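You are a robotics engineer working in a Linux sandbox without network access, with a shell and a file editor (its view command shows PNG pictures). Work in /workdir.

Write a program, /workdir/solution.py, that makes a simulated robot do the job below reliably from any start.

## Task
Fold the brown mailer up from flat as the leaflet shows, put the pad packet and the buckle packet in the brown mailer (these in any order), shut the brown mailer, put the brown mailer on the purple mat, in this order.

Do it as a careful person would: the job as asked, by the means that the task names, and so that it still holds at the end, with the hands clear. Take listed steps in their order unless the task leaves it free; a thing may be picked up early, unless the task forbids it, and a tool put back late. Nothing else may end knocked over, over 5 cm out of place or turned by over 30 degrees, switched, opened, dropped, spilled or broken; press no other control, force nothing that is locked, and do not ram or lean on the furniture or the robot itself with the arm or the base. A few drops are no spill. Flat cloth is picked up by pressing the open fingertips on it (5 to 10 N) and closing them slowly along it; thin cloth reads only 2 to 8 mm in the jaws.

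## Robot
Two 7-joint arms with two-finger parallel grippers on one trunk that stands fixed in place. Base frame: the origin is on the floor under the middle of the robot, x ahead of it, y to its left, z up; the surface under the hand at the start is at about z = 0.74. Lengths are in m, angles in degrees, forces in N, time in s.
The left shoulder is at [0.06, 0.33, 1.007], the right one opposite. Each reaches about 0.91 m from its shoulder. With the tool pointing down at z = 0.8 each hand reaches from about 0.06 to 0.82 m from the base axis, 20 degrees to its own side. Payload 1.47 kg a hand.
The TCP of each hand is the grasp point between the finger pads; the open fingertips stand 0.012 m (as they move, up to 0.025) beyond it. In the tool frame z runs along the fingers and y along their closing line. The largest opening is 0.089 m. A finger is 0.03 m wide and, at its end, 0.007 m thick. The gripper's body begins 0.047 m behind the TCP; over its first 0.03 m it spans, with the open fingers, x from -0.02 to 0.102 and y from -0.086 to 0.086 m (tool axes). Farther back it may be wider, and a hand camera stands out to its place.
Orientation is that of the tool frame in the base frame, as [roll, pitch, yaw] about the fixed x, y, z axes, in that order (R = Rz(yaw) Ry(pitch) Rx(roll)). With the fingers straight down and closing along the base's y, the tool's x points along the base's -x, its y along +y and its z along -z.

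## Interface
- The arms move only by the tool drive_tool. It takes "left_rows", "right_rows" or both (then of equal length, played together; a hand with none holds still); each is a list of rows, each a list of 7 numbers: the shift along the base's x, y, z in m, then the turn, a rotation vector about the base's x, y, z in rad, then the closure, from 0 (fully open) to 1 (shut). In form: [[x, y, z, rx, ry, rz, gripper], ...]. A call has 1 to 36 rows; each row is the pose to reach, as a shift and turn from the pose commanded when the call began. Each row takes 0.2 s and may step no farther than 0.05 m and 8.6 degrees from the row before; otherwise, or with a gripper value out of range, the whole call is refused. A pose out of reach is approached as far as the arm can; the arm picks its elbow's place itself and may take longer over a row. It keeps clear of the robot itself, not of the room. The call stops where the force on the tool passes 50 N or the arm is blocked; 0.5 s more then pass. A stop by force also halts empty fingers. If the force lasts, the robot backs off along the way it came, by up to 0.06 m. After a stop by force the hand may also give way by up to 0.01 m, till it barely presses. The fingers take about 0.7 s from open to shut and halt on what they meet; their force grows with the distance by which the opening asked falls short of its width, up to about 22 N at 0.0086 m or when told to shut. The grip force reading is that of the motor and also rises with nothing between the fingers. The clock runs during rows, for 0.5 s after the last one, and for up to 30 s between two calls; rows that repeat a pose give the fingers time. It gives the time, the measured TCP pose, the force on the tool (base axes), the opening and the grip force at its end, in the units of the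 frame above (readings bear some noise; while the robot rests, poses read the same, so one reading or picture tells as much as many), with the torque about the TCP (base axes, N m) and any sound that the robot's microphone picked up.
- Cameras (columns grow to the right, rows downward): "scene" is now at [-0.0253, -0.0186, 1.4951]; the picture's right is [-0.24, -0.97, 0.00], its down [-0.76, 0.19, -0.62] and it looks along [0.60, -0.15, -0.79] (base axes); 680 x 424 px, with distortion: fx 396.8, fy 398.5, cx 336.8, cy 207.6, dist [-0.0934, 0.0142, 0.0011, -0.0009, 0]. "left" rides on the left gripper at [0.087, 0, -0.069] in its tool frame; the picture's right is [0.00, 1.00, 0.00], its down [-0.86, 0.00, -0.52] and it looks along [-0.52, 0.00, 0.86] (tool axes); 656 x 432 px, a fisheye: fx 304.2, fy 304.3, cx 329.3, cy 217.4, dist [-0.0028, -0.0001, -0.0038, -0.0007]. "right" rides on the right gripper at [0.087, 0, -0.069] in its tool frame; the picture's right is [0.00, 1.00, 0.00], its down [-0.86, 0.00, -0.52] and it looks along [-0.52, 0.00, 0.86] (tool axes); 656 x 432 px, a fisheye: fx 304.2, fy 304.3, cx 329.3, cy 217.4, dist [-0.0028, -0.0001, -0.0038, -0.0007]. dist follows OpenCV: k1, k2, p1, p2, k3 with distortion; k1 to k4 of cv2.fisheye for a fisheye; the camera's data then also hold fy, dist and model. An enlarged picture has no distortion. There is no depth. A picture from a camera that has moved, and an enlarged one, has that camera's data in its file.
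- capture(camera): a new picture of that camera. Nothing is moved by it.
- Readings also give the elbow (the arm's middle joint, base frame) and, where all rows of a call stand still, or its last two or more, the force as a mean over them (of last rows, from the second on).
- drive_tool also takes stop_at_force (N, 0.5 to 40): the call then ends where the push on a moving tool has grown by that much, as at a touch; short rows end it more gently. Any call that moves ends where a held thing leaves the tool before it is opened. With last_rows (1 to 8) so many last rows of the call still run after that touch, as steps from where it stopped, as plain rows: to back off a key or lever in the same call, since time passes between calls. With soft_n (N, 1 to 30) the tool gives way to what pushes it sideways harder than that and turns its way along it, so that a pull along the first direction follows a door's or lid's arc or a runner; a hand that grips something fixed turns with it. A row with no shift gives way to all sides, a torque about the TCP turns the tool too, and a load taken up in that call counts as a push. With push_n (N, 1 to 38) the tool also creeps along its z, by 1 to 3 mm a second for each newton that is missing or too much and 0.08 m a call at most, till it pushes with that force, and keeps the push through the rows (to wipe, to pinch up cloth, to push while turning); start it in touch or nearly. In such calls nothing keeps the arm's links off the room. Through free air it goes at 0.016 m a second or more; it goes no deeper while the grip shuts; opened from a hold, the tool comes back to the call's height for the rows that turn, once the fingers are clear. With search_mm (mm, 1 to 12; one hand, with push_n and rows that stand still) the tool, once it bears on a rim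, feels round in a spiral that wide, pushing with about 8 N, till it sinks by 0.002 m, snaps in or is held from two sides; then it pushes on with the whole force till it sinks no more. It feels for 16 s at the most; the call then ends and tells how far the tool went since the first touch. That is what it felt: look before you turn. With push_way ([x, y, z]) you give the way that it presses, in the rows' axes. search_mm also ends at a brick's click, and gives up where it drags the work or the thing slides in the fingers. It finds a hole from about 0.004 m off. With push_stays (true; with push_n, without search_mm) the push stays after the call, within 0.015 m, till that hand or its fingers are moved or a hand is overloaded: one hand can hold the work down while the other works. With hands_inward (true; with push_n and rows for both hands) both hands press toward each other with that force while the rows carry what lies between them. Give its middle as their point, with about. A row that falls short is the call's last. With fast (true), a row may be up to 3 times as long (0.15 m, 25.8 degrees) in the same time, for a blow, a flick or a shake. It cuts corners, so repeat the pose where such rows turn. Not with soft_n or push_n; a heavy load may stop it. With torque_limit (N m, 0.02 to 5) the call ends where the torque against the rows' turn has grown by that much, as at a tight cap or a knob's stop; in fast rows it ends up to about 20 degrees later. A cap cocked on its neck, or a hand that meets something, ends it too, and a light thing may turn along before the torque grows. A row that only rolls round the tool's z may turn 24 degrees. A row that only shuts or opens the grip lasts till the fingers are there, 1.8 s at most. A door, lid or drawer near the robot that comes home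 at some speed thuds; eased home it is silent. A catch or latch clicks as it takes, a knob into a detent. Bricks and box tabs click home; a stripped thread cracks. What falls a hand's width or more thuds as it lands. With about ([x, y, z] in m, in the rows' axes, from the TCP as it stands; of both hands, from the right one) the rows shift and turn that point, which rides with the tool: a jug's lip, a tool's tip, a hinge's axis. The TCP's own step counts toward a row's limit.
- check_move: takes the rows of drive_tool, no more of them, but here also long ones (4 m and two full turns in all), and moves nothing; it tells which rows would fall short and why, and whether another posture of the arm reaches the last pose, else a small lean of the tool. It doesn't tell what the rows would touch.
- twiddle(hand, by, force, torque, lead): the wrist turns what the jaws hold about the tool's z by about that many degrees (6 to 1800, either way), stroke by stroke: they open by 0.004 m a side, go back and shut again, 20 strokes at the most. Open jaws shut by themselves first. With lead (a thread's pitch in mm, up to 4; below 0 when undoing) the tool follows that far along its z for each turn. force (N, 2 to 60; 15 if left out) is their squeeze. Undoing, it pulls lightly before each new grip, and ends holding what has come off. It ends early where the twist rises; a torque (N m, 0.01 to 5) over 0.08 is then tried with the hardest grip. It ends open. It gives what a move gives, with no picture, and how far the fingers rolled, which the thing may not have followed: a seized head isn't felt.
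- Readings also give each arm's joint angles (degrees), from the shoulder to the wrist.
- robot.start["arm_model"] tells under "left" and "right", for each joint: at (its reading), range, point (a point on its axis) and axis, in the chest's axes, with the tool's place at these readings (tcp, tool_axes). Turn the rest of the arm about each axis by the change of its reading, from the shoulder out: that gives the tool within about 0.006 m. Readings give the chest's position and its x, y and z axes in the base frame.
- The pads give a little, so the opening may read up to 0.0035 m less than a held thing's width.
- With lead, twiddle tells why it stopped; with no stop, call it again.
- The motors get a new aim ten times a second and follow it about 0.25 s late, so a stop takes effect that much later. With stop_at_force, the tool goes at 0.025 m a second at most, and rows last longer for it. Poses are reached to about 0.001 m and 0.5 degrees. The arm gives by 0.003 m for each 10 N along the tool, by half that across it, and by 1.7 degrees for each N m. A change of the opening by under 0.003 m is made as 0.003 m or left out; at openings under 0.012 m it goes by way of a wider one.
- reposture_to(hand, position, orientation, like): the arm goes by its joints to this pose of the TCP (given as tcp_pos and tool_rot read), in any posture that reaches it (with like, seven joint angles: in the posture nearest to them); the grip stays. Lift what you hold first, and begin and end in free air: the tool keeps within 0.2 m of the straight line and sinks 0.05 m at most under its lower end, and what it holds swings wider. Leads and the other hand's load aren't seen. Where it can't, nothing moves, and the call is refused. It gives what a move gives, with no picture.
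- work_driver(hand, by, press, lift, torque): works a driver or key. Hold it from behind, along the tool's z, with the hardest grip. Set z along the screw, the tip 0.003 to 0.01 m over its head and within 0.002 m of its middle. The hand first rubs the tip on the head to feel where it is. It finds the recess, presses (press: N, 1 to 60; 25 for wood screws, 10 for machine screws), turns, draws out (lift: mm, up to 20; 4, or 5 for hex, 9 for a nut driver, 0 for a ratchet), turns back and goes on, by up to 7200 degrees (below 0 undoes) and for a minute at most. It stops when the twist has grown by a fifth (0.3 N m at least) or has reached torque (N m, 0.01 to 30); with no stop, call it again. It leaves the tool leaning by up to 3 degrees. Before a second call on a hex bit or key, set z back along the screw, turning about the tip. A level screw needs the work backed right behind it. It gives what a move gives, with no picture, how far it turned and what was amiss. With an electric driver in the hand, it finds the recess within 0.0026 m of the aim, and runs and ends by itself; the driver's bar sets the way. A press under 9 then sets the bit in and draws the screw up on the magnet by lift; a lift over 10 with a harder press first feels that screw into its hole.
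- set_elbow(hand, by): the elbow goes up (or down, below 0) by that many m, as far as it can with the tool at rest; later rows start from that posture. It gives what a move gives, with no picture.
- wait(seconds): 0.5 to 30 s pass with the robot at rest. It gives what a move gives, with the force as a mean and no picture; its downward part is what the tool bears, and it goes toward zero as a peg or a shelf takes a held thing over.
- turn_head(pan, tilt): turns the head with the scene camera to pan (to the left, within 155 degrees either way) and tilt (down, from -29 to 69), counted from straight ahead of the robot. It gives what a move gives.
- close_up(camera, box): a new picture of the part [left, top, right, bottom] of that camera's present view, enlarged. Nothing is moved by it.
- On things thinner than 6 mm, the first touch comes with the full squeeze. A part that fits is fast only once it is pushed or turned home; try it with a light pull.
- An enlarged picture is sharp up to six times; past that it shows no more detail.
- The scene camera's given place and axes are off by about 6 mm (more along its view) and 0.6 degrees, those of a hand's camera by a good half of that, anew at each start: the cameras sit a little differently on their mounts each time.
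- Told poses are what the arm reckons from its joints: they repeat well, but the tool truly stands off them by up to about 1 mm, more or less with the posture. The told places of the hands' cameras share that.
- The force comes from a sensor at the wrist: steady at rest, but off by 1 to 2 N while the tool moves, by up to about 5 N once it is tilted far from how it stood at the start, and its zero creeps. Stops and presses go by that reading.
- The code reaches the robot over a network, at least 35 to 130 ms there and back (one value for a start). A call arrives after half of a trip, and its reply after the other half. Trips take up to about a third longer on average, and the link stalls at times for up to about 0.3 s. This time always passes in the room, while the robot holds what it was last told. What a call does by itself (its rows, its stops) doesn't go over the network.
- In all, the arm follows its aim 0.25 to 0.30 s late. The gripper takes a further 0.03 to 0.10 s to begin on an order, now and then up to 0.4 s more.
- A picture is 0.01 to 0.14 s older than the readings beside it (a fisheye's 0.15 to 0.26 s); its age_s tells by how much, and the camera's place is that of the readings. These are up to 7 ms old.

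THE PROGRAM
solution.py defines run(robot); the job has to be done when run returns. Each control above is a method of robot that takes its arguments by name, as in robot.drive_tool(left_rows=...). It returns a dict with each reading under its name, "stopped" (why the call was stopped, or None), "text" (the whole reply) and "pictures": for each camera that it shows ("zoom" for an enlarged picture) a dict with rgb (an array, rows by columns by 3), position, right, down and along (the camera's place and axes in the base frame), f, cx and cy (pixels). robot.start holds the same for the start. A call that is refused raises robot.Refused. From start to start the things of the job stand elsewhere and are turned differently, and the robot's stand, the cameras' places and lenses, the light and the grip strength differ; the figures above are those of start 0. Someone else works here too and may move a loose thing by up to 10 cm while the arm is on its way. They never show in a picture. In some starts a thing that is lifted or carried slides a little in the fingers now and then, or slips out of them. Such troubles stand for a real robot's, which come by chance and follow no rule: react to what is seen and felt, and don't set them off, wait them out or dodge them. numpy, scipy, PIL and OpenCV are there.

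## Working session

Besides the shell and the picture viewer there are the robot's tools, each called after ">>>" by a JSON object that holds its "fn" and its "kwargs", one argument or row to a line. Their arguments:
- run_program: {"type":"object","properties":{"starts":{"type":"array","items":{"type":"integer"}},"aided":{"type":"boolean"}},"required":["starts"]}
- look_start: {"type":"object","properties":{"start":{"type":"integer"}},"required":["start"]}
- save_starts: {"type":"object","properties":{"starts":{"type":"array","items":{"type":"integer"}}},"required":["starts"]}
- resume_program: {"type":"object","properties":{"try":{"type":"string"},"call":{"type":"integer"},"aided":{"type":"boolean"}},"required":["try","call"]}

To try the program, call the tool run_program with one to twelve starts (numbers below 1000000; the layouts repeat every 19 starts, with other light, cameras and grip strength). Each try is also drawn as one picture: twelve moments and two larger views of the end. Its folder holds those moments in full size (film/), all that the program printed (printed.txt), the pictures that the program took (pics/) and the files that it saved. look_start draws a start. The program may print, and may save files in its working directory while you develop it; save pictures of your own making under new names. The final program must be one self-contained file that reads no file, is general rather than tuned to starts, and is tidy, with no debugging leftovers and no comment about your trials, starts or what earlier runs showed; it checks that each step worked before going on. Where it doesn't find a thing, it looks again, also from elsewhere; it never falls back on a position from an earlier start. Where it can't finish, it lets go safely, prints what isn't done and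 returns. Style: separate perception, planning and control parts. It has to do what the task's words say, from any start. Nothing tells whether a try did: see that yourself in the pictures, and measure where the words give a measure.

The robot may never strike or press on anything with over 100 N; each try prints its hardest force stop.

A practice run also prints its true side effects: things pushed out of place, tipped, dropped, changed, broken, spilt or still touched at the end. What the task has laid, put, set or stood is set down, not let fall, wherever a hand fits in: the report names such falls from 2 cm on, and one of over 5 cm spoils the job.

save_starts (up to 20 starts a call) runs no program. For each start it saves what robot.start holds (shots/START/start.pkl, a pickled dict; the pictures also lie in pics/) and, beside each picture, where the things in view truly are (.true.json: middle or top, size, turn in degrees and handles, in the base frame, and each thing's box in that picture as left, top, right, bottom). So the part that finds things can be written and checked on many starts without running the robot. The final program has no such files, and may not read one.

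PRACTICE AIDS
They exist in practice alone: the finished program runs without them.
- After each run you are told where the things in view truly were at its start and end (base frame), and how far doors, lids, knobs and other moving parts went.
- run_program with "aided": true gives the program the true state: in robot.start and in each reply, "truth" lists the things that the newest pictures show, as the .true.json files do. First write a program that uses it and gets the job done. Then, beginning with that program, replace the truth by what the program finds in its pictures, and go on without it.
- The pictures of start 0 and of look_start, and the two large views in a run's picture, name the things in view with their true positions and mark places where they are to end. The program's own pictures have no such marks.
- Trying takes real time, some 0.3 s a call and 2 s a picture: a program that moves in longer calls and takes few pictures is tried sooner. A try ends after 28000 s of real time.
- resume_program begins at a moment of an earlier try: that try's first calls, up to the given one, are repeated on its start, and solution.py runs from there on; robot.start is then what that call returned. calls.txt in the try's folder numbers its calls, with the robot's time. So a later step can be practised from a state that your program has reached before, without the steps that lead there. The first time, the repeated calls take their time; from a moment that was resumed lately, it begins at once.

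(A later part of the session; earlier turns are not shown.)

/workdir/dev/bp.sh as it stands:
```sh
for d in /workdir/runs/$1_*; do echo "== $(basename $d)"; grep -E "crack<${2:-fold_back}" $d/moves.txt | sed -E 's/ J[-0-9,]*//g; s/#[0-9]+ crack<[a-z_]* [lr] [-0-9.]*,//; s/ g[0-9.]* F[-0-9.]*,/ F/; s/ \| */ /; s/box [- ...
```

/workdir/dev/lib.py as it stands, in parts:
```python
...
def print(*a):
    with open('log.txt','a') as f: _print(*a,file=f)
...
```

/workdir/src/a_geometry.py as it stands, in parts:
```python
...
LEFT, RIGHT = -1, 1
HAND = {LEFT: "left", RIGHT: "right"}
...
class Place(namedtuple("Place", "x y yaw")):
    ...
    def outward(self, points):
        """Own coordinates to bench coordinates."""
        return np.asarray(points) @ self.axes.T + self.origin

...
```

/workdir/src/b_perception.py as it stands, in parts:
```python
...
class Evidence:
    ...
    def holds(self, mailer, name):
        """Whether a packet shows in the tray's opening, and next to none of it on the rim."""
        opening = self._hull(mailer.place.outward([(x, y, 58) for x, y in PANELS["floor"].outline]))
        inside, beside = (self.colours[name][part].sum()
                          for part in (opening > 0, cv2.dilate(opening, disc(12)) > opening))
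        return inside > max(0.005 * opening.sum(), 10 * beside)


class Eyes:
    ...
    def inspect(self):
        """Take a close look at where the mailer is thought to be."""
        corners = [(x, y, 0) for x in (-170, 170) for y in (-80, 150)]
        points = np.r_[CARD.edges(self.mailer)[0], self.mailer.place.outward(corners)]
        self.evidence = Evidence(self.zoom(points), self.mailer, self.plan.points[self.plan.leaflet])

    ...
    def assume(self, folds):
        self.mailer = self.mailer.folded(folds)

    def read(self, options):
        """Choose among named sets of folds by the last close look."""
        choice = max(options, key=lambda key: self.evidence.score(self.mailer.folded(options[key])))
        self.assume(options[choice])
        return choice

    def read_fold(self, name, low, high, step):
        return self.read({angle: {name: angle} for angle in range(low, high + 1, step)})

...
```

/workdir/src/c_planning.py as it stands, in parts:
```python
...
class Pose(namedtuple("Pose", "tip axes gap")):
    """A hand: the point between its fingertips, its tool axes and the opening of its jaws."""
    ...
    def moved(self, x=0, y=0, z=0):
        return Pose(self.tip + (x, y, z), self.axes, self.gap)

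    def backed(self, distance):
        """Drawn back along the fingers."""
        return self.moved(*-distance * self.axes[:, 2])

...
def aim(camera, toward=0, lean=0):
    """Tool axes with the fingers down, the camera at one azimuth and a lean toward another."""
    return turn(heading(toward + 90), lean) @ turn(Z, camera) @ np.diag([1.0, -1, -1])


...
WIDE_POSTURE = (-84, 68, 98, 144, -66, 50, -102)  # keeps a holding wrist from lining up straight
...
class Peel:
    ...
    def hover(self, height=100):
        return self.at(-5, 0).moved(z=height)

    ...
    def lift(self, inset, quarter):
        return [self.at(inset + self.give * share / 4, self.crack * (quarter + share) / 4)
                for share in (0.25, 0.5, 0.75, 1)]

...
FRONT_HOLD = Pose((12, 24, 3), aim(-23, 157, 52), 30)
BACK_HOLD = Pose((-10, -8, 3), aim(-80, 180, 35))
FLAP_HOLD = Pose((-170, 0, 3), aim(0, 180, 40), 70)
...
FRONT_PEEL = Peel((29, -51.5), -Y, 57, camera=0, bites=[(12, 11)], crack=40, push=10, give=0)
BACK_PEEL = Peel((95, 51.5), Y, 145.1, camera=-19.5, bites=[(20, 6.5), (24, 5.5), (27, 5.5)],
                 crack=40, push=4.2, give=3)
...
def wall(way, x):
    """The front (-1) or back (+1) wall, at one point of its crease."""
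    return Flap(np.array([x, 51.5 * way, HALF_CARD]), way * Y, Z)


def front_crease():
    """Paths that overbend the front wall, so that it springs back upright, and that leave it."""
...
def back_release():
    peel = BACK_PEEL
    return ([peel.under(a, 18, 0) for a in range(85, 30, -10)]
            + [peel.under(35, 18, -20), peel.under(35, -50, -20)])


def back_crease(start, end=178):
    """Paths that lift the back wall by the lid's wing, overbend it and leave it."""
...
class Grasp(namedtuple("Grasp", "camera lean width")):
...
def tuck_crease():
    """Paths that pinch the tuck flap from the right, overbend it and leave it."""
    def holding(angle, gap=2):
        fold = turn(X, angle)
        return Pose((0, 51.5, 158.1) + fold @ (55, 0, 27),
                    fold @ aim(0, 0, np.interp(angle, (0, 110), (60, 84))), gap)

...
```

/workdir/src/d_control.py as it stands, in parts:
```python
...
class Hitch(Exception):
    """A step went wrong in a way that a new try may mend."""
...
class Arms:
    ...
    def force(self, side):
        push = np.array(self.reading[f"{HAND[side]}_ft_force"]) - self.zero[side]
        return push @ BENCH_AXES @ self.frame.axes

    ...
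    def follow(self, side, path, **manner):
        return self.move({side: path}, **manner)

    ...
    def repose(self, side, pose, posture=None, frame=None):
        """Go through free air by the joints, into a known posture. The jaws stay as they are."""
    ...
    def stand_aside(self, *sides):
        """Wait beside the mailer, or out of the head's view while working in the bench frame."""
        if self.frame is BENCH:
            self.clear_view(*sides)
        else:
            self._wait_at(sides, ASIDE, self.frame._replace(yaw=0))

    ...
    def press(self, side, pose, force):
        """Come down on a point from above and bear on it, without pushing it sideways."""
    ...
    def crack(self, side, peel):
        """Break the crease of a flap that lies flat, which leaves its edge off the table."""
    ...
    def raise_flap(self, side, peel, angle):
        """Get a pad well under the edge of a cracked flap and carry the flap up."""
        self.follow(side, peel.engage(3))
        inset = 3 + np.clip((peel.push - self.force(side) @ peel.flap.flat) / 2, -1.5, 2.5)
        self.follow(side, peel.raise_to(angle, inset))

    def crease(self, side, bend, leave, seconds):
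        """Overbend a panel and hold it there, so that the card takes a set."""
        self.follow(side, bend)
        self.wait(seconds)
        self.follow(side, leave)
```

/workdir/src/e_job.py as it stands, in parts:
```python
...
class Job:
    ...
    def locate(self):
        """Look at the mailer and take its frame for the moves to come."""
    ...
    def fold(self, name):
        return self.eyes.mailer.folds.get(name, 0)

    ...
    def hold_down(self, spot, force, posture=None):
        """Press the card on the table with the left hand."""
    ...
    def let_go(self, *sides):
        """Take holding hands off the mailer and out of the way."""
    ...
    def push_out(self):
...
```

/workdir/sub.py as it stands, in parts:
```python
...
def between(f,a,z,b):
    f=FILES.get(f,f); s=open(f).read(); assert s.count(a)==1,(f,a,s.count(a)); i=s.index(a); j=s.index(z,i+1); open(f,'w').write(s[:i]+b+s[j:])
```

```bash
cd /workdir && ./ed <<'EOF'
between('J','    def fold_front(self):','    def push_out(self):','''    def read_wall(self, name):
        """The angle of the front or back wall. Overbending it has turned its ears outward."""
        self.eyes.inspect()
        return self.eyes.read({
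            angle: {name: angle, **{f"{word} {name} ear": -25 * (angle > 60)
                                    for word in HAND.values()}} for angle in range(0, 111, 2)})

    def fold_front(self):
        arms = self.arms
        is_flat = self.read_wall("front") < 45
        self.hold_down(FRONT_HOLD, 30)
        self.locate()
        arms.repose(RIGHT, FRONT_PEEL.hover().moved(x=90))
        if is_flat:
            arms.crack(RIGHT, FRONT_PEEL)
        else:
            arms.follow(RIGHT, [FRONT_PEEL.hover().moved(x=35)])
        arms.crease(RIGHT, *front_crease(), seconds=4)
        arms.stand_aside(RIGHT)
        self.let_go(*HAND)
        if self.read_wall("front") < 70:
            raise Hitch("the front wall does not stand")

    def fold_back(self):
        arms, eyes = self.arms, self.eyes
        if self.read_wall("back") < 25:
            self.hold_down(BACK_HOLD, 20, WIDE_POSTURE)
            self.locate()
            arms.repose(RIGHT, BACK_PEEL.hover().moved(x=60, y=-40))
            arms.crack(RIGHT, BACK_PEEL)
            arms.raise_flap(RIGHT, BACK_PEEL, 95)
            came_up = arms.force(RIGHT)[1] > 1
            arms.follow(RIGHT, back_release())
            if not came_up:
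                raise Hitch("the back wall did not come up")
            eyes.assume({"back": 39})
            arms.lift(LEFT, 90)
            arms.follow(LEFT, [FLAP_HOLD.moved(z=90)])
            arms.press(LEFT, FLAP_HOLD, 25)
            self.holds[LEFT] = FLAP_HOLD
        else:
            self.hold_down(FLAP_HOLD, 25)
            arms.repose(RIGHT, Pose((220, 60, 190), aim(0)))
        arms.crease(RIGHT, *back_crease(min(self.fold("back") - 3, 70)), seconds=4)
        arms.stand_aside(RIGHT)
        self.let_go(*HAND)
        if self.read_wall("back") < 82:
            raise Hitch("the back wall does not stand")
        eyes.read_fold("front", 60, 100, 2)

''')
EOF
grep -hE "read [0-9]+ \{'(fron|back)': [0-9]+, 'L" runs/067*/log.txt | sed -E "s/.*read ([0-9]+) \{'(.)...': ([0-9]+).*/\2\1:\3/" | tr '\n' ' '; grep -hE "read [0-9]+ \{'(tuck|RWg|LWg)" runs/067*/log.txt | sed -E "s/.*read ([0-9]+) \{'(.)[a-zA-Z]*': ([0-9]+).*/\2\1:\3/" | tr '\n' ' '; echo; grep -hE "read [0-9]+ \{'(..E)" runs/067*/log.txt | sed -E "s/.*read ([0-9]+) \{'(..)[a-zA-Z]*': ([0-9]+).*/\2\1:\3/" | sort | tr '\n' ' '; bash dev/bp.sh 067 fold_front | grep -v == | cut -c1-220
```

```text
f90:89 b92:87 f93:90 b100:89 f93:88 b92:89 f90:90 b92:88 f93:89 b92:88 f93:89 b92:89 f93:90 b92:88 f93:89 b92:88 t72:72 R88:88 L88:88 t72:72 R88:87 L88:89 t72:72 R88:88 L84:88 t72:72 R88:89 L88:88 t72:72 R88:88 L84:88 t72:72 R88:88 L88:88 t72:72 R88:88 L84:88 
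LB92:88 LB92:89 LB92:89 LB92:90 LB92:90 LB92:90 LB92:90 LB92:91 LF104:92 LF92:92 LF92:92 LF92:92 LF92:92 LF96:91 LF96:93 LF96:93 RB88:88 RB88:88 RB88:88 RB92:88 RB96:88 RB96:88 RB96:89 RB96:90 RF100:91 RF100:92 RF100:92 RF100:93 RF104:92 RF104:92 RF104:93 RF92:91 -84.4,12.0 F0.0,0.0|-75.9,1.1 F-10.0,2.9|-75.1,0.9 F-9.4,1.5|-74.6,9.9 F-8.4,-1.8 fron=9|-72.5,16.8 F-9.2,-2.3 fron=16 *|-69.1,24.5 F-11.3,0.1 fron=24|-65.1,31.3 F-11.5,1.8 fron=32|-83.4,12.7 F0.3,-0.2 fron=13|

-83.9,11.6 F-0.3,0.5|-76.0,1.4 F-9.7,1.4|-75.1,1.0 F-9.0,2.0|-74.7,9.4 F-9.1,-1.2 fron=8|-72.7,16.5 F-9.4,-2.1 fron=16 *|-69.5,23.6 F-11.7,0.2 fron=23|-65.4,30.6 F-12.7,2.6 fron=32|-83.8,12.9 F0.1,0.3 fron=13|

-84.1,11.2 F0.0,0.4|-76.3,3.6 F-11.3,8.3|-75.2,3.6 F-9.3,7.2|-74.7,10.0 F-7.6,-1.2 fron=8 *|-72.7,16.8 F-9.0,-1.7 fron=15|-69.3,23.5 F-11.2,0.0 fron=22 *|-64.9,31.7 F-11.8,2.1 fron=31|-83.3,12.7 F-0.2,0.1 fron=12|

-82.7,11.6 F-0.4,0.0|-76.3,1.7 F-11.7,2.5|-75.6,0.9 F-9.6,-0.6 *|-74.8,10.0 F-9.4,-1.7 fron=9|-73.1,17.1 F-10.7,-1.8 fron=17|-70.0,25.2 F-11.1,-0.1 fron=25|-65.4,33.0 F-12.0,2.9 fron=34|-83.0,11.8 F-0.1,0.0 fron=14|

-84.0,12.2 F0.1,-0.2|-76.1,1.5 F-9.7,1.7|-75.1,1.2 F-9.1,0.8 *|-74.5,9.8 F-8.9,-2.2 fron=8|-72.8,16.4 F-9.7,-3.1 fron=16|-69.5,24.0 F-10.3,-1.1 fron=24|-65.1,31.7 F-11.3,1.8 fron=32 *|-83.7,12.3 F0.0,-0.4 fron=13|

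-84.3,11.9 F0.3,-0.3|-75.7,1.6 F-9.1,0.7|-74.2,1.3 F-8.1,-0.1|-73.9,9.3 F-8.3,-2.1 fron=8 *|-71.9,17.2 F-9.3,-2.2 fron=16|-68.7,24.3 F-10.3,-0.7 fron=25|-64.6,30.9 F-11.7,1.7 fron=32|-83.3,12.0 F0.2,-0.3 fron=13|

-84.3,11.6 F0.3,-0.1|-76.3,1.1 F-8.6,1.0|-74.6,0.8 F-8.4,-0.2 *|-73.9,9.4 F-8.6,-1.5 fron=9|-71.9,16.9 F-8.7,-1.8 fron=16|-68.5,24.4 F-9.9,-0.8 fron=24|-64.7,30.1 F-11.6,2.2 fron=31 *|-83.8,12.3 F0.5,-0.2 fron=12|

-83.9,11.2 F-0.2,0.8|-75.9,3.7 F-11.3,10.7|-74.7,3.4 F-10.0,10.6 *|-74.6,9.9 F-8.5,-0.7 fron=6|-72.7,17.3 F-9.1,-1.2 fron=14|-69.2,24.4 F-11.5,0.3 fron=22|-65.3,31.0 F-13.4,3.3 fron=29 *|-83.0,12.0 F0.3,0.5 fron=12|
```

```bash
cd /workdir && ./ed <<'EOF'
sub('J','''        is_flat = self.read_wall("front") < 45
''','')
sub('J','''        if is_flat:
            arms.crack(RIGHT, FRONT_PEEL)
''','''        if self.fold("front") < 10:
            arms.crack(RIGHT, FRONT_PEEL)
            self.eyes.assume({"front": 13})
''')
sub('C','''def tuck_crease():
    """Paths that pinch the tuck flap from the right, overbend it and leave it."""''','''def tuck_crease(start):
    """Paths that pinch the tuck flap from the right, overbend it and leave it."""''')
sub('C','''    come = [holding(0, 70).moved(90, 0, 50)] * 2 + [holding(0, gap) for gap in (70, 12, 2, 2, 2)]
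''','''    come = [holding(0, 70).moved(90, 0, 50), holding(start, 70).backed(100)]
    come += [holding(start, gap) for gap in (70, 12, 2, 2, 2)]
    bend = [holding(a) for a in np.linspace(start + 8, 128, 16)]
''')
sub('C','''    return come, [holding(a) for a in range(8, 129, 8)], leave +''','''    return come, bend, leave +''')
sub('J','tuck_crease()','tuck_crease(self.fold("tuck"))')
EOF
./mk "truth=False,tries=3"; python3 -c "
for l in (12,0,4,5,6,11,7,1,18,17): print(l+19*2,end=' ')"
```

```text
50 38 42 43 44 49 45 39 56 55 
```

>>> {"fn": "run_program", "kwargs": {
  "starts": [50,38,42,43,44,49,45,56],
  "aided": true
}}

```text
start 50: the program ran to its end; ended at 675 s after 312 calls; force stops 0; side effects: none; picture: runs/068_start50/film.png
truly, at the start (base frame, m): brown mailer middle [0.617, 0.097, 0.741], turned -151.0 degrees; pad packet middle [0.526, 0.332, 0.748], turned 158.0 degrees; brown mailer inside top [0.619, 0.093, 0.743], turned -151.0 degrees; buckle packet middle [0.775, 0.319, 0.748], turned -137.0 degrees; purple mat top [0.62, -0.4, 0.742], turned -90.0 degrees; brown mailer right inner wall middle [0.46, 0.009, 0.741], turned to -0.0 degrees (shut 90.0, open 0.0); brown mailer right wall top middle [0.487, 0.024, 0.741], turned to -0.0 degrees (shut 90.0, open 0.0); brown mailer right back ear middle [0.562, -0.024, 0.741], turned to 0.0 degrees (shut 90.0, open 0.0); brown mailer right outer wall middle [0.515, 0.04, 0.741], turned to -0.0 degrees (shut 90.0, open 0.0); brown mailer right lid wing middle [0.61, -0.089, 0.741], turned to 0.0 degrees (shut 90.0, open 0.0); brown mailer right front ear middle [0.485, 0.113, 0.741], turned to -0.0 degrees (shut 90.0, open 0.0); brown mailer front wall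 middle [0.578, 0.166, 0.741], turned to 0.0 degrees (shut 90.0, open 0.0); brown mailer back wall middle [0.656, 0.027, 0.741], turned to -0.0 degrees (shut 90.0, open 0.0); brown mailer lid middle [0.695, -0.041, 0.741], turned to -0.0 degrees (shut 90.0, open 0.0); brown mailer tuck flap middle [0.731, -0.106, 0.741], turned to -0.0 degrees (shut 90.0, open 0.0); brown mailer left front ear middle [0.672, 0.218, 0.741], turned to -0.0 degrees (shut 90.0, open 0.0)
truly, at the end (base frame, m): brown mailer middle [0.623, -0.399, 0.743], turned -89.0 degrees; pad packet middle [0.627, -0.373, 0.753], turned 1.0 degrees; brown mailer front wall middle [0.571, -0.4, 0.772], turned to 89.3 degrees (shut 90.0, open 0.0); brown mailer tuck flap middle [0.574, -0.4, 0.771], turned to 88.4 degrees (shut 90.0, open 0.0); brown mailer right front ear middle [0.595, -0.484, 0.771], turned to 89.4 degrees (shut 90.0, open 0.0); brown mailer lid middle [0.623, -0.399, 0.798], turned to 91.2 degrees (shut 90.0, open 0.0); brown mailer right wall top middle [0.624, -0.484, 0.8], turned to 92.9 degrees (shut 90.0, open 0.0); brown mailer left front ear middle [0.592, -0.314, 0.771], turned to 89.8 degrees (shut 90.0, open 0.0); brown mailer left wall top middle [0.621, -0.314, 0.8], turned to 92.5 degrees (shut 90.0, open 0.0); brown mailer right lid wing middle [0.625, -0.476, 0.778], turned to 89.2 degrees (shut 90.0, open 0.0); brown mailer right inner wall middle [0.624, -0.48, 0.772], turned to 86.4 degrees (shut 90.0, open 0.0); brown mailer right outer wall middle [0.624, -0.487, 0.772], turned to 89.5 degrees (shut 90.0, open 0.0); brown mailer left lid wing middle [0.622, -0.322, 0.778], turned to 89.2 degrees (shut 90.0, open 0.0); brown mailer left inner wall middle [0.621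, -0.317, 0.773], turned to 86.7 degrees (shut 90.0, open 0.0); brown mailer left outer wall middle [0.621, -0.31, 0.772], turned to 89.5 degrees (shut 90.0, open 0.0); brown mailer back wall middle [0.674, -0.398, 0.772], turned to 91.1 degrees (shut 90.0, open 0.0)
truly, parts that move: brown mailer right inner wall turns from 90 (shut) to 0 (open) degrees: -0 at the start, -0 to 109.6 on the way, 86.4 at the end; brown mailer right wall top turns from 90 (shut) to 0 (open) degrees: -0 at the start, -0 to 94.5 on the way, 92.9 at the end; brown mailer right back ear turns from 90 (shut) to 0 (open) degrees: 0 at the start, -44.9 to 153.1 on the way, 89.5 at the end; brown mailer right outer wall turns from 90 (shut) to 0 (open) degrees: -0 at the start, -0 to 90.5 on the way, 89.5 at the end; brown mailer right lid wing turns from 90 (shut) to 0 (open) degrees: 0 at the start, -9.1 to 154.7 on the way, 89.2 at the end; brown mailer right front ear turns from 90 (shut) to 0 (open) degrees: -0 at the start, -59.3 to 160.6 on the way, 89.4 at the end; brown mailer front wall turns from 90 (shut) to 0 (open) degrees: 0 at the start, -0.3 to 155.1 on the way, 89.3 at the end; brown mailer back wall turns from 90 (shut) to 0 (open) degrees: -0 at the start, -0 to 153.3 on the way, 91.1 at the end

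start 38: the program ran to its end; ended at 808 s after 374 calls; force stops 0; side effects: none; picture: runs/068_start38/film.png
truly, at the start (base frame, m): brown mailer middle [0.697, -0.086, 0.741], turned 92.0 degrees; pad packet middle [0.518, 0.122, 0.748], turned -80.0 degrees; brown mailer inside top [0.693, -0.086, 0.743], turned 92.0 degrees; buckle packet middle [0.478, 0.209, 0.748], turned -5.0 degrees; purple mat top [0.62, -0.45, 0.742], turned -90.0 degrees; brown mailer right lid wing middle [0.535, 0.006, 0.741], turned to 0.0 degrees (shut 90.0, open 0.0); brown mailer right back ear middle [0.615, 0.019, 0.741], turned to 0.0 degrees (shut 90.0, open 0.0); brown mailer tuck flap middle [0.464, -0.094, 0.741], turned to -0.0 degrees (shut 90.0, open 0.0); brown mailer left lid wing middle [0.542, -0.189, 0.741], turned to 0.0 degrees (shut 90.0, open 0.0); brown mailer right inner wall middle [0.691, 0.094, 0.741], turned to -0.0 degrees (shut 90.0, open 0.0); brown mailer lid middle [0.539, -0.091, 0.741], turned to -0.0 degrees (shut 90.0, open 0.0); brown mailer right wall top middle [0.692, 0.063, 0.741], turned to -0.0 degrees (shut 90.0, open 0.0); brown mailer right outer wall middle [0.693, 0.031, 0.741], turned to -0.0 degrees (shut 90.0, open 0.0); brown mailer left back ear middle [0.623, -0.196, 0.741], turned to 0.0 degrees (shut 90.0, open 0.0); brown mailer back wall middle [0.617, -0.089, 0.741], turned to -0.0 degrees (shut 90.0, open 0.0); brown mailer left outer wall middle [0.701, -0.203, 0.741], turned to -0.0 degrees (shut 90.0, open 0.0)
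truly, at the end (base frame, m): brown mailer middle [0.466, 0.0, 0.741], turned -91.0 degrees; pad packet middle [0.469, 0.025, 0.751], turned 179.0 degrees; brown mailer inside top [0.47, -0.001, 0.743], turned -91.0 degrees; purple mat top [0.62, -0.45, 0.742], turned -90.0 degrees; brown mailer left wall top middle [0.468, 0.085, 0.798], turned to 92.7 degrees (shut 90.0, open 0.0); brown mailer right wall top middle [0.465, -0.086, 0.798], turned to 92.6 degrees (shut 90.0, open 0.0); brown mailer left outer wall middle [0.468, 0.088, 0.77], turned to 89.5 degrees (shut 90.0, open 0.0); brown mailer left front ear middle [0.439, 0.085, 0.769], turned to 89.4 degrees (shut 90.0, open 0.0); brown mailer right outer wall middle [0.465, -0.089, 0.77], turned to 89.5 degrees (shut 90.0, open 0.0); brown mailer left lid wing middle [0.469, 0.077, 0.776], turned to 88.9 degrees (shut 90.0, open 0.0); brown mailer left inner wall middle [0.468, 0.081, 0.77], turned to 86.5 degrees (shut 90.0, open 0.0); brown mailer right front ear middle [0.436, -0.085, 0.769], turned to 89.6 degrees (shut 90.0, open 0.0); brown mailer right lid wing middle [0.466, -0.078, 0.776], turned to 88.9 degrees (shut 90.0, open 0.0); brown mailer right inner wall middle [0.465, -0.082, 0.771], turned to 86.6 degrees (shut 90.0, open 0.0); brown mailer lid middle [0.467, 0.0, 0.796], turned to 91.5 degrees (shut 90.0, open 0.0); brown mailer front wall middle [0.415, 0.0, 0.77], turned to 89.3 degrees (shut 90.0, open 0.0)
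truly, parts that move: brown mailer right lid wing turns from 90 (shut) to 0 (open) degrees: 0 at the start, -8 to 152.1 on the way, 88.9 at the end; brown mailer right back ear turns from 90 (shut) to 0 (open) degrees: 0 at the start, -54.6 to 153.7 on the way, 89.5 at the end; brown mailer tuck flap turns from 90 (shut) to 0 (open) degrees: -0 at the start, -0.2 to 124.8 on the way, 88.1 at the end; brown mailer left lid wing turns from 90 (shut) to 0 (open) degrees: 0 at the start, -4.4 to 152.6 on the way, 88.9 at the end; brown mailer right inner wall turns from 90 (shut) to 0 (open) degrees: -0 at the start, -0 to 109.7 on the way, 86.6 at the end; brown mailer lid turns from 90 (shut) to 0 (open) degrees: -0 at the start, -4.9 to 91.5 on the way, 91.5 at the end; brown mailer right wall top turns from 90 (shut) to 0 (open) degrees: -0 at the start, -0 to 94.3 on the way, 92.6 at the end; brown mailer right outer wall turns from 90 (shut) to 0 (open) degrees: -0 at the start, -0 to 90.5 on the way, 89.5 at the end

start 42: the program ran to its end; ended at 308 s after 102 calls; force stops 0; side effects: none; picture: runs/068_start42/film.png
truly, at the start (base frame, m): brown mailer middle [0.525, -0.103, 0.741], turned -46.0 degrees; pad packet middle [0.503, 0.155, 0.748], turned -36.0 degrees; brown mailer inside top [0.528, -0.1, 0.743], turned -46.0 degrees; buckle packet middle [0.703, 0.331, 0.748], turned 149.0 degrees; purple mat top [0.57, -0.4, 0.742], turned -90.0 degrees; lamp box middle [0.46, 0.721, 0.761], turned -3.0 degrees; brown mailer right front ear middle [0.543, -0.235, 0.741], turned to -0.0 degrees (shut 90.0, open 0.0); brown mailer front wall middle [0.468, -0.158, 0.741], turned to 0.0 degrees (shut 90.0, open 0.0);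 pad box middle [0.46, 0.809, 0.756], turned -2.0 degrees; header sign middle [0.64, 0.745, 0.785], turned 0.0 degrees; brown mailer right outer wall middle [0.607, -0.187, 0.741], turned to -0.0 degrees (shut 90.0, open 0.0); brown mailer left front ear middle [0.394, -0.08, 0.741], turned to -0.0 degrees (shut 90.0, open 0.0); brown mailer right wall top middle [0.629, -0.21, 0.741], turned to -0.0 degrees (shut 90.0, open 0.0); brown mailer right inner wall middle [0.65, -0.232, 0.741], turned to -0.0 degrees (shut 90.0, open 0.0); brown mailer left outer wall middle [0.444, -0.019, 0.741], turned to -0.0 degrees (shut 90.0, open 0.0); brown mailer right back ear middle [0.656, -0.126, 0.741], turned to 0.0 degrees (shut 90.0, open 0.0)
truly, at the end (base frame, m): brown mailer middle [0.448, 0.0, 0.742], turned -88.0 degrees; pad packet middle [0.459, 0.286, 0.748], turned -37.0 degrees; brown mailer inside top [0.452, 0.0, 0.743], turned -88.0 degrees; buckle packet middle [0.703, 0.331, 0.748], turned 149.0 degrees; brown mailer left back ear middle [0.524, 0.11, 0.742], turned to -0.0 degrees (shut 90.0, open 0.0); brown mailer right front ear middle [0.373, -0.109, 0.742], turned to 0.0 degrees (shut 90.0, open 0.0); brown mailer left inner wall middle [0.443, 0.18, 0.742], turned to -0.0 degrees (shut 90.0, open 0.0); brown mailer left wall top middle [0.444, 0.149, 0.742], turned to 0.0 degrees (shut 90.0, open 0.0); brown mailer left lid wing middle [0.604, 0.102, 0.742], turned to 0.0 degrees (shut 90.0, open 0.0); brown mailer left outer wall middle [0.445, 0.117, 0.742], turned to -0.0 degrees (shut 90.0, open 0.0); brown mailer right inner wall middle [0.453, -0.179, 0.742], turned to 0.0 degrees (shut 90.0, open 0.0); brown mailer right wall top middle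 [0.453, -0.148, 0.742], turned to 0.0 degrees (shut 90.0, open 0.0); brown mailer right outer wall middle [0.452, -0.117, 0.742], turned to 0.0 degrees (shut 90.0, open 0.0); brown mailer back wall middle [0.528, 0.003, 0.741], turned to 0.0 degrees (shut 90.0, open 0.0); brown mailer front wall middle [0.369, -0.002, 0.742], turned to -0.0 degrees (shut 90.0, open 0.0); brown mailer left front ear middle [0.367, 0.105, 0.742], turned to 0.0 degrees (shut 90.0, open 0.0)
truly, parts that move: brown mailer right front ear turns from 90 (shut) to 0 (open) degrees: -0 at the start, -0 to 0.1 on the way, 0 at the end; brown mailer front wall turns from 90 (shut) to 0 (open) degrees: 0 at the start, 0 to 0 on the way, -0 at the end; brown mailer right outer wall turns from 90 (shut) to 0 (open) degrees: -0 at the start, -0 to -0 on the way, 0 at the end; brown mailer left front ear turns from 90 (shut) to 0 (open) degrees: -0 at the start, -0 to -0 on the way, 0 at the end; brown mailer right wall top turns from 90 (shut) to 0 (open) degrees: -0 at the start, -0 to -0 on the way, 0 at the end; brown mailer right inner wall turns from 90 (shut) to 0 (open) degrees: -0 at the start, -0 to -0 on the way, 0 at the end; brown mailer left outer wall turns from 90 (shut) to 0 (open) degrees: -0 at the start, -0 to -0 on the way, -0 at the end; brown mailer right back ear turns from 90 (shut) to 0 (open) degrees: 0 at the start, 0 to 0 on the way, 0 at the end

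start 43: the program ran to its end; ended at 544 s after 268 calls; force stops 0; side effects: none; picture: runs/068_start43/film.png
truly, at the start (base frame, m): brown mailer middle [0.467, -0.047, 0.741], turned -136.0 degrees; pad packet middle [0.531, 0.221, 0.748], turned -171.0 degrees; brown mailer inside top [0.47, -0.05, 0.743], turned -136.0 degrees; buckle packet middle [0.381, 0.162, 0.748], turned -89.0 degrees; purple mat top [0.52, -0.4, 0.742], turned -90.0 degrees; brown mailer right lid wing middle [0.507, -0.229, 0.741], turned to 0.0 degrees (shut 90.0, open 0.0); brown mailer tuck flap middle [0.629, -0.215, 0.741], turned to -0.0 degrees (shut 90.0, open 0.0); brown mailer lid middle [0.577, -0.161, 0.741], turned to -0.0 degrees (shut 90.0, open 0.0); brown mailer right back ear middle [0.444, -0.178, 0.741], turned to 0.0 degrees (shut 90.0, open 0.0); brown mailer back wall middle [0.523, -0.104, 0.741], turned to -0.0 degrees (shut 90.0, open 0.0); brown mailer left front ear middle [0.49, 0.084, 0.741], turned to -0.0 degrees (shut 90.0, open 0.0); brown mailer left lid wing middle [0.648, -0.094, 0.741], turned to 0.0 degrees (shut 90.0, open 0.0); brown mailer front wall middle [0.412, 0.011, 0.741], turned to 0.0 degrees (shut 90.0, open 0.0); brown mailer right outer wall middle [0.383, -0.128, 0.741], turned to -0.0 degrees (shut 90.0, open 0.0); brown mailer left back ear middle [0.599, -0.029, 0.741], turned to 0.0 degrees (shut 90.0, open 0.0); brown mailer right wall top middle [0.36, -0.15, 0.741], turned to -0.0 degrees (shut 90.0, open 0.0)
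truly, at the end (base frame, m): brown mailer middle [0.459, -0.001, 0.741], turned -90.0 degrees; brown mailer inside top [0.463, -0.001, 0.743], turned -90.0 degrees; purple mat top [0.52, -0.4, 0.742], turned -90.0 degrees; brown mailer right lid wing middle [0.508, -0.098, 0.849], turned to 0.5 degrees (shut 90.0, open 0.0); brown mailer right outer wall middle [0.459, -0.089, 0.77], turned to 89.5 degrees (shut 90.0, open 0.0); brown mailer right wall top middle [0.459, -0.086, 0.798], turned to 94.2 degrees (shut 90.0, open 0.0); brown mailer right inner wall middle [0.459, -0.082, 0.77], turned to 85.1 degrees (shut 90.0, open 0.0); brown mailer back wall middle [0.51, -0.001, 0.77], turned to 90.7 degrees (shut 90.0, open 0.0); brown mailer lid middle [0.508, -0.001, 0.848], turned to 1.2 degrees (shut 90.0, open 0.0); brown mailer front wall middle [0.408, -0.001, 0.77], turned to 90.6 degrees (shut 90.0, open 0.0)
truly, parts that move: brown mailer right lid wing turns from 90 (shut) to 0 (open) degrees: 0 at the start, 0 to 1.4 on the way, 0.5 at the end; brown mailer tuck flap turns from 90 (shut) to 0 (open) degrees: -0 at the start, -0.1 to -0 on the way, -0 at the end; brown mailer lid turns from 90 (shut) to 0 (open) degrees: -0 at the start, -4.4 to 13.9 on the way, 1.2 at the end; brown mailer right back ear turns from 90 (shut) to 0 (open) degrees: 0 at the start, -51 to 154.5 on the way, 89.4 at the end; brown mailer back wall turns from 90 (shut) to 0 (open) degrees: -0 at the start, -0 to 155.1 on the way, 90.7 at the end; brown mailer left front ear turns from 90 (shut) to 0 (open) degrees: -0 at the start, -60.6 to 161.3 on the way, 89.4 at the end; brown mailer left lid wing turns from 90 (shut) to 0 (open) degrees: 0 at the start, -3.3 to 1.2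 on the way, 1.2 at the end; brown mailer front wall turns from 90 (shut) to 0 (open) degrees: 0 at the start, 0 to 155.6 on the way, 90.6 at the end

start 44: the program ran to its end; ended at 719 s after 349 calls; force stops 0; side effects: none; picture: runs/068_start44/film.png
truly, at the start (base frame, m): brown mailer middle [0.514, 0.032, 0.741], turned -69.0 degrees; pad packet middle [0.437, 0.315, 0.748], turned -147.0 degrees; brown mailer inside top [0.518, 0.033, 0.743], turned -69.0 degrees; buckle packet middle [0.588, 0.302, 0.748], turned -27.0 degrees; purple mat top [0.57, -0.35, 0.742], turned -90.0 degrees; brown mailer right front ear middle [0.479, -0.096, 0.741], turned to -0.0 degrees (shut 90.0, open 0.0); brown mailer left inner wall middle [0.45, 0.2, 0.741], turned to -0.0 degrees (shut 90.0, open 0.0); brown mailer left wall top middle [0.461, 0.171, 0.741], turned to -0.0 degrees (shut 90.0, open 0.0); brown mailer left outer wall middle [0.473, 0.141, 0.741], turned to -0.0 degrees (shut 90.0, open 0.0); brown mailer right wall top middle [0.567, -0.107, 0.741], turned to -0.0 degrees (shut 90.0, open 0.0); brown mailer right inner wall middle [0.578, -0.136, 0.741], turned to -0.0 degrees (shut 90.0, open 0.0); brown mailer right outer wall middle [0.556, -0.077, 0.741], turned to -0.0 degrees (shut 90.0, open 0.0); brown mailer left back ear middle [0.549, 0.16, 0.741], turned to 0.0 degrees (shut 90.0, open 0.0); brown mailer front wall middle [0.44, 0.004, 0.741], turned to 0.0 degrees (shut 90.0, open 0.0); brown mailer left front ear middle [0.403, 0.104, 0.741], turned to -0.0 degrees (shut 90.0, open 0.0); brown mailer left lid wing middle [0.628, 0.18, 0.741], turned to 0.0 degrees (shut 90.0, open 0.0)
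truly, at the end (base frame, m): brown mailer middle [0.569, -0.349, 0.743], turned -90.0 degrees; pad packet middle [0.573, -0.321, 0.753], turned 0.0 degrees; brown mailer inside top [0.573, -0.349, 0.745], turned -90.0 degrees; purple mat top [0.57, -0.35, 0.742], turned -90.0 degrees; brown mailer front wall middle [0.518, -0.349, 0.772], turned to 89.3 degrees (shut 90.0, open 0.0); brown mailer right wall top middle [0.57, -0.434, 0.8], turned to 92.3 degrees (shut 90.0, open 0.0); brown mailer tuck flap middle [0.521, -0.349, 0.771], turned to 88.2 degrees (shut 90.0, open 0.0); brown mailer right front ear middle [0.541, -0.434, 0.771], turned to 89.4 degrees (shut 90.0, open 0.0); brown mailer lid middle [0.57, -0.349, 0.798], turned to 91.4 degrees (shut 90.0, open 0.0); brown mailer right lid wing middle [0.571, -0.426, 0.778], turned to 88.9 degrees (shut 90.0, open 0.0); brown mailer right inner wall middle [0.57, -0.43, 0.773], turned to 86.9 degrees (shut 90.0, open 0.0); brown mailer right outer wall middle [0.57, -0.437, 0.772], turned to 89.5 degrees (shut 90.0, open 0.0); brown mailer left wall top middle [0.569, -0.263, 0.8], turned to 92.5 degrees (shut 90.0, open 0.0); brown mailer left front ear middle [0.54, -0.264, 0.771], turned to 89.7 degrees (shut 90.0, open 0.0); brown mailer left lid wing middle [0.57, -0.271, 0.778], turned to 88.9 degrees (shut 90.0, open 0.0); brown mailer left inner wall middle [0.569, -0.267, 0.773], turned to 86.8 degrees (shut 90.0, open 0.0)
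truly, parts that move: brown mailer right front ear turns from 90 (shut) to 0 (open) degrees: -0 at the start, -53.6 to 159.8 on the way, 89.4 at the end; brown mailer left inner wall turns from 90 (shut) to 0 (open) degrees: -0 at the start, -0 to 108.9 on the way, 86.8 at the end; brown mailer left wall top turns from 90 (shut) to 0 (open) degrees: -0 at the start, -0.6 to 94.4 on the way, 92.5 at the end; brown mailer left outer wall turns from 90 (shut) to 0 (open) degrees: -0 at the start, -0.1 to 90.4 on the way, 89.5 at the end; brown mailer right wall top turns from 90 (shut) to 0 (open) degrees: -0 at the start, -0 to 94.2 on the way, 92.3 at the end; brown mailer right inner wall turns from 90 (shut) to 0 (open) degrees: -0 at the start, -0 to 109 on the way, 86.9 at the end; brown mailer right outer wall turns from 90 (shut) to 0 (open) degrees: -0 at the start, -0 to 90.5 on the way, 89.5 at the end; brown mailer left back ear turns from 90 (shut) to 0 (open) degrees: 0 at the start, -47.5 to 158 on the way, 89.5 at the end

start 49: the program ran to its end; ended at 742 s after 358 calls; force stops 0; side effects: none; picture: runs/068_start49/film.png
truly, at the start (base frame, m): brown mailer middle [0.52, -0.035, 0.741], turned -118.0 degrees; pad packet middle [0.529, 0.342, 0.748], turned 41.0 degrees; brown mailer inside top [0.523, -0.037, 0.743], turned -118.0 degrees; buckle packet middle [0.42, 0.247, 0.748], turned -129.0 degrees; purple mat top [0.57, -0.35, 0.742], turned -90.0 degrees; brown mailer right inner wall middle [0.436, -0.194, 0.741], turned to -0.0 degrees (shut 90.0, open 0.0); brown mailer right wall top middle [0.45, -0.167, 0.741], turned to -0.0 degrees (shut 90.0, open 0.0); brown mailer right outer wall middle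 [0.465, -0.139, 0.741], turned to -0.0 degrees (shut 90.0, open 0.0); brown mailer right front ear middle [0.4, -0.094, 0.741], turned to -0.0 degrees (shut 90.0, open 0.0); brown mailer right back ear middle [0.539, -0.167, 0.741], turned to 0.0 degrees (shut 90.0, open 0.0); brown mailer front wall middle [0.449, 0.002, 0.741], turned to 0.0 degrees (shut 90.0, open 0.0); brown mailer right lid wing middle [0.615, -0.196, 0.741], turned to 0.0 degrees (shut 90.0, open 0.0); brown mailer back wall middle [0.591, -0.073, 0.741], turned to -0.0 degrees (shut 90.0, open 0.0); brown mailer left front ear middle [0.5, 0.096, 0.741], turned to -0.0 degrees (shut 90.0, open 0.0); brown mailer lid middle [0.66, -0.109, 0.741], turned to -0.0 degrees (shut 90.0, open 0.0); brown mailer left inner wall middle [0.604, 0.124, 0.741], turned to -0.0 degrees (shut 90.0, open 0.0)
truly, at the end (base frame, m): brown mailer middle [0.571, -0.351, 0.743], turned -89.0 degrees; pad packet middle [0.576, -0.324, 0.753], turned 1.0 degrees; brown mailer front wall middle [0.519, -0.352, 0.772], turned to 89.3 degrees (shut 90.0, open 0.0); brown mailer tuck flap middle [0.522, -0.352, 0.771], turned to 88.4 degrees (shut 90.0, open 0.0); brown mailer right wall top middle [0.572, -0.436, 0.8], turned to 92.8 degrees (shut 90.0, open 0.0); brown mailer right front ear middle [0.543, -0.437, 0.771], turned to 89.6 degrees (shut 90.0, open 0.0); brown mailer lid middle [0.571, -0.351, 0.798], turned to 91.2 degrees (shut 90.0, open 0.0); brown mailer right lid wing middle [0.573, -0.429, 0.778], turned to 88.9 degrees (shut 90.0, open 0.0); brown mailer right inner wall middle [0.572, -0.433, 0.772], turned to 86.5 degrees (shut 90.0, open 0.0); brown mailer right outer wall middle [0.572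, -0.44, 0.772], turned to 89.5 degrees (shut 90.0, open 0.0); brown mailer left wall top middle [0.57, -0.266, 0.8], turned to 92.8 degrees (shut 90.0, open 0.0); brown mailer left front ear middle [0.541, -0.267, 0.771], turned to 89.7 degrees (shut 90.0, open 0.0); brown mailer left lid wing middle [0.571, -0.274, 0.778], turned to 88.9 degrees (shut 90.0, open 0.0); brown mailer left inner wall middle [0.57, -0.27, 0.772], turned to 86.5 degrees (shut 90.0, open 0.0); brown mailer left outer wall middle [0.57, -0.263, 0.772], turned to 89.5 degrees (shut 90.0, open 0.0); brown mailer back wall middle [0.622, -0.351, 0.772], turned to 91.1 degrees (shut 90.0, open 0.0)
truly, parts that move: brown mailer right inner wall turns from 90 (shut) to 0 (open) degrees: -0 at the start, -0 to 109.8 on the way, 86.5 at the end; brown mailer right wall top turns from 90 (shut) to 0 (open) degrees: -0 at the start, -0 to 94.5 on the way, 92.8 at the end; brown mailer right outer wall turns from 90 (shut) to 0 (open) degrees: -0 at the start, -0 to 90.5 on the way, 89.5 at the end; brown mailer right front ear turns from 90 (shut) to 0 (open) degrees: -0 at the start, -65.4 to 159.3 on the way, 89.6 at the end; brown mailer right back ear turns from 90 (shut) to 0 (open) degrees: 0 at the start, -70.7 to 155.1 on the way, 89.5 at the end; brown mailer front wall turns from 90 (shut) to 0 (open) degrees: 0 at the start, 0 to 157 on the way, 89.3 at the end; brown mailer right lid wing turns from 90 (shut) to 0 (open) degrees: 0 at the start, -8.7 to 152.7 on the way, 88.9 at the end; brown mailer back wall turns from 90 (shut) to 0 (open) degrees: -0 at the start, -0 to 160.6 on the way, 91.1 at the end

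start 45: the program ran to its end; ended at 803 s after 395 calls; force stops 0; side effects: none; picture: runs/068_start45/film.png
truly, at the start (base frame, m): brown mailer middle [0.567, -0.083, 0.741], turned -63.0 degrees; pad packet middle [0.835, 0.209, 0.748], turned -152.0 degrees; brown mailer inside top [0.571, -0.081, 0.743], turned -63.0 degrees; buckle packet middle [0.601, 0.33, 0.748], turned -140.0 degrees; purple mat top [0.62, -0.45, 0.742], turned -90.0 degrees; lamp box middle [0.51, 0.671, 0.761], turned -3.0 degrees; pad box middle [0.51, 0.759, 0.756], turned -2.0 degrees; brown mailer front wall middle [0.496, -0.119, 0.741], turned to 0.0 degrees (shut 90.0, open 0.0); brown mailer right front ear middle [0.546, -0.214, 0.741], turned to -0.0 degrees (shut 90.0, open 0.0); header sign middle [0.69, 0.695, 0.785], turned 0.0 degrees; brown mailer left front ear middle [0.448, -0.023, 0.741], turned to -0.0 degrees (shut 90.0, open 0.0); brown mailer right outer wall middle [0.62, -0.187, 0.741], turned to -0.0 degrees (shut 90.0, open 0.0); brown mailer right wall top middle [0.635, -0.215, 0.741], turned to -0.0 degrees (shut 90.0, open 0.0); brown mailer right inner wall middle [0.649, -0.243, 0.741], turned to -0.0 degrees (shut 90.0, open 0.0); brown mailer left outer wall middle [0.514, 0.021, 0.741], turned to -0.0 degrees (shut 90.0, open 0.0); brown mailer left wall top middle [0.499, 0.049, 0.741], turned to -0.0 degrees (shut 90.0, open 0.0)
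truly, at the end (base frame, m): brown mailer middle [0.611, -0.437, 0.743], turned -89.0 degrees; pad packet middle [0.615, -0.417, 0.753], turned 5.0 degrees; brown mailer inside top [0.615, -0.437, 0.745], turned -89.0 degrees; purple mat top [0.62, -0.45, 0.742], turned -90.0 degrees; brown mailer front wall middle [0.559, -0.438, 0.772], turned to 89.3 degrees (shut 90.0, open 0.0); brown mailer tuck flap middle [0.562, -0.438, 0.771], turned to 88.3 degrees (shut 90.0, open 0.0); brown mailer lid middle [0.611, -0.437, 0.798], turned to 91.2 degrees (shut 90.0, open 0.0); brown mailer left front ear middle [0.579, -0.352, 0.771], turned to 89.5 degrees (shut 90.0, open 0.0); brown mailer left wall top middle [0.609, -0.352, 0.8], turned to 93.0 degrees (shut 90.0, open 0.0); brown mailer right wall top middle [0.613, -0.522, 0.8], turned to 92.2 degrees (shut 90.0, open 0.0); brown mailer left lid wing middle [0.61, -0.359, 0.778], turned to 88.9 degrees (shut 90.0, open 0.0); brown mailer left inner wall middle [0.609, -0.355, 0.772], turned to 86.3 degrees (shut 90.0, open 0.0); brown mailer left outer wall middle [0.609, -0.348, 0.772], turned to 89.5 degrees (shut 90.0, open 0.0); brown mailer right lid wing middle [0.613, -0.514, 0.778], turned to 88.9 degrees (shut 90.0, open 0.0); brown mailer right inner wall middle [0.613, -0.518, 0.773], turned to 87.1 degrees (shut 90.0, open 0.0); brown mailer right outer wall middle [0.613, -0.525, 0.772], turned to 89.5 degrees (shut 90.0, open 0.0)
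truly, parts that move: brown mailer front wall turns from 90 (shut) to 0 (open) degrees: 0 at the start, -0.4 to 155.6 on the way, 89.3 at the end; brown mailer right front ear turns from 90 (shut) to 0 (open) degrees: -0 at the start, -60.7 to 161.7 on the way, 89.5 at the end; brown mailer left front ear turns from 90 (shut) to 0 (open) degrees: -0 at the start, -60.7 to 161.8 on the way, 89.5 at the end; brown mailer right outer wall turns from 90 (shut) to 0 (open) degrees: -0 at the start, -0 to 90.5 on the way, 89.5 at the end; brown mailer right wall top turns from 90 (shut) to 0 (open) degrees: -0 at the start, -0 to 94.2 on the way, 92.2 at the end; brown mailer right inner wall turns from 90 (shut) to 0 (open) degrees: -0 at the start, -0 to 109.6 on the way, 87.1 at the end; brown mailer left outer wall turns from 90 (shut) to 0 (open) degrees: -0 at the start, -0.1 to 90.5 on the way, 89.5 at the end; brown mailer left wall top turns from 90 (shut) to 0 (open) degrees: -0 at the start, -0.6 to 94.8 on the way, 93 at the end

start 56: the program ran to its end; ended at 914 s after 412 calls; force stops 1, the hardest at 50 N; side effects: none; picture: runs/068_start56/film.png
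truly, at the start (base frame, m): brown mailer middle [0.606, -0.087, 0.741], turned 136.0 degrees; pad packet middle [0.736, 0.1, 0.748], turned 164.0 degrees; brown mailer inside top [0.603, -0.09, 0.743], turned 136.0 degrees; buckle packet middle [0.585, 0.179, 0.748], turned -152.0 degrees; purple mat top [0.57, -0.45, 0.742], turned -90.0 degrees; brown mailer right inner wall middle [0.476, 0.037, 0.741], turned to -0.0 degrees (shut 90.0, open 0.0); brown mailer right wall top middle [0.498, 0.016, 0.741], turned to -0.0 degrees (shut 90.0, open 0.0); brown mailer right outer wall middle [0.521, -0.006, 0.741], turned to -0.0 degrees (shut 90.0, open 0.0); brown mailer right front ear middle [0.582, 0.044, 0.741], turned to -0.0 degrees (shut 90.0, open 0.0); brown mailer right back ear middle [0.474, -0.069, 0.741], turned to 0.0 degrees (shut 90.0, open 0.0); brown mailer tuck flap middle [0.445, -0.255, 0.741], turned to -0.0 degrees (shut 90.0, open 0.0); brown mailer lid middle [0.496, -0.201, 0.741], turned to -0.0 degrees (shut 90.0, open 0.0); brown mailer left lid wing middle [0.567, -0.269, 0.741], turned to 0.0 degrees (shut 90.0, open 0.0); brown mailer right lid wing middle [0.425, -0.134, 0.741], turned to 0.0 degrees (shut 90.0, open 0.0); brown mailer front wall middle [0.661, -0.029, 0.741], turned to 0.0 degrees (shut 90.0, open 0.0); brown mailer back wall middle [0.55, -0.145, 0.741], turned to -0.0 degrees (shut 90.0, open 0.0)
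truly, at the end (base frame, m): brown mailer middle [0.46, -0.004, 0.741], turned -91.0 degrees; pad packet middle [0.463, 0.021, 0.751], turned -1.0 degrees; brown mailer inside top [0.464, -0.005, 0.743], turned -91.0 degrees; purple mat top [0.57, -0.45, 0.742], turned -90.0 degrees; brown mailer left wall top middle [0.461, 0.081, 0.798], turned to 92.8 degrees (shut 90.0, open 0.0); brown mailer right wall top middle [0.459, -0.09, 0.798], turned to 92.6 degrees (shut 90.0, open 0.0); brown mailer left outer wall middle [0.461, 0.084, 0.77], turned to 89.5 degrees (shut 90.0, open 0.0); brown mailer left front ear middle [0.431, 0.081, 0.769], turned to 89.4 degrees (shut 90.0, open 0.0); brown mailer right outer wall middle [0.459, -0.093, 0.77], turned to 89.5 degrees (shut 90.0, open 0.0); brown mailer left lid wing middle [0.462, 0.073, 0.776], turned to 88.9 degrees (shut 90.0, open 0.0); brown mailer left inner wall middle [0.461, 0.077, 0.77], turned to 86.5 degrees (shut 90.0, open 0.0); brown mailer right front ear middle [0.43, -0.089, 0.769], turned to 89.6 degrees (shut 90.0, open 0.0); brown mailer right lid wing middle [0.46, -0.082, 0.776], turned to 88.9 degrees (shut 90.0, open 0.0); brown mailer right inner wall middle [0.459, -0.086, 0.771], turned to 86.7 degrees (shut 90.0, open 0.0); brown mailer lid middle [0.46, -0.005, 0.796], turned to 91.5 degrees (shut 90.0, open 0.0); brown mailer front wall middle [0.408, -0.004, 0.77], turned to 89.3 degrees (shut 90.0, open 0.0)
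truly, parts that move: brown mailer right inner wall turns from 90 (shut) to 0 (open) degrees: -0 at the start, -0 to 110.1 on the way, 86.7 at the end; brown mailer right wall top turns from 90 (shut) to 0 (open) degrees: -0 at the start, -0.1 to 94.1 on the way, 92.6 at the end; brown mailer right outer wall turns from 90 (shut) to 0 (open) degrees: -0 at the start, -0 to 90.7 on the way, 89.5 at the end; brown mailer right front ear turns from 90 (shut) to 0 (open) degrees: -0 at the start, -57 to 159.3 on the way, 89.6 at the end; brown mailer right back ear turns from 90 (shut) to 0 (open) degrees: 0 at the start, -53 to 152.2 on the way, 89.5 at the end; brown mailer tuck flap turns from 90 (shut) to 0 (open) degrees: -0 at the start, -0.3 to 125 on the way, 88.1 at the end; brown mailer lid turns from 90 (shut) to 0 (open) degrees: -0 at the start, -4.5 to 91.5 on the way, 91.5 at the end; brown mailer left lid wing turns from 90 (shut) to 0 (open) degrees: 0 at the start, -2.6 to 150.3 on the way, 88.9 at the end
```

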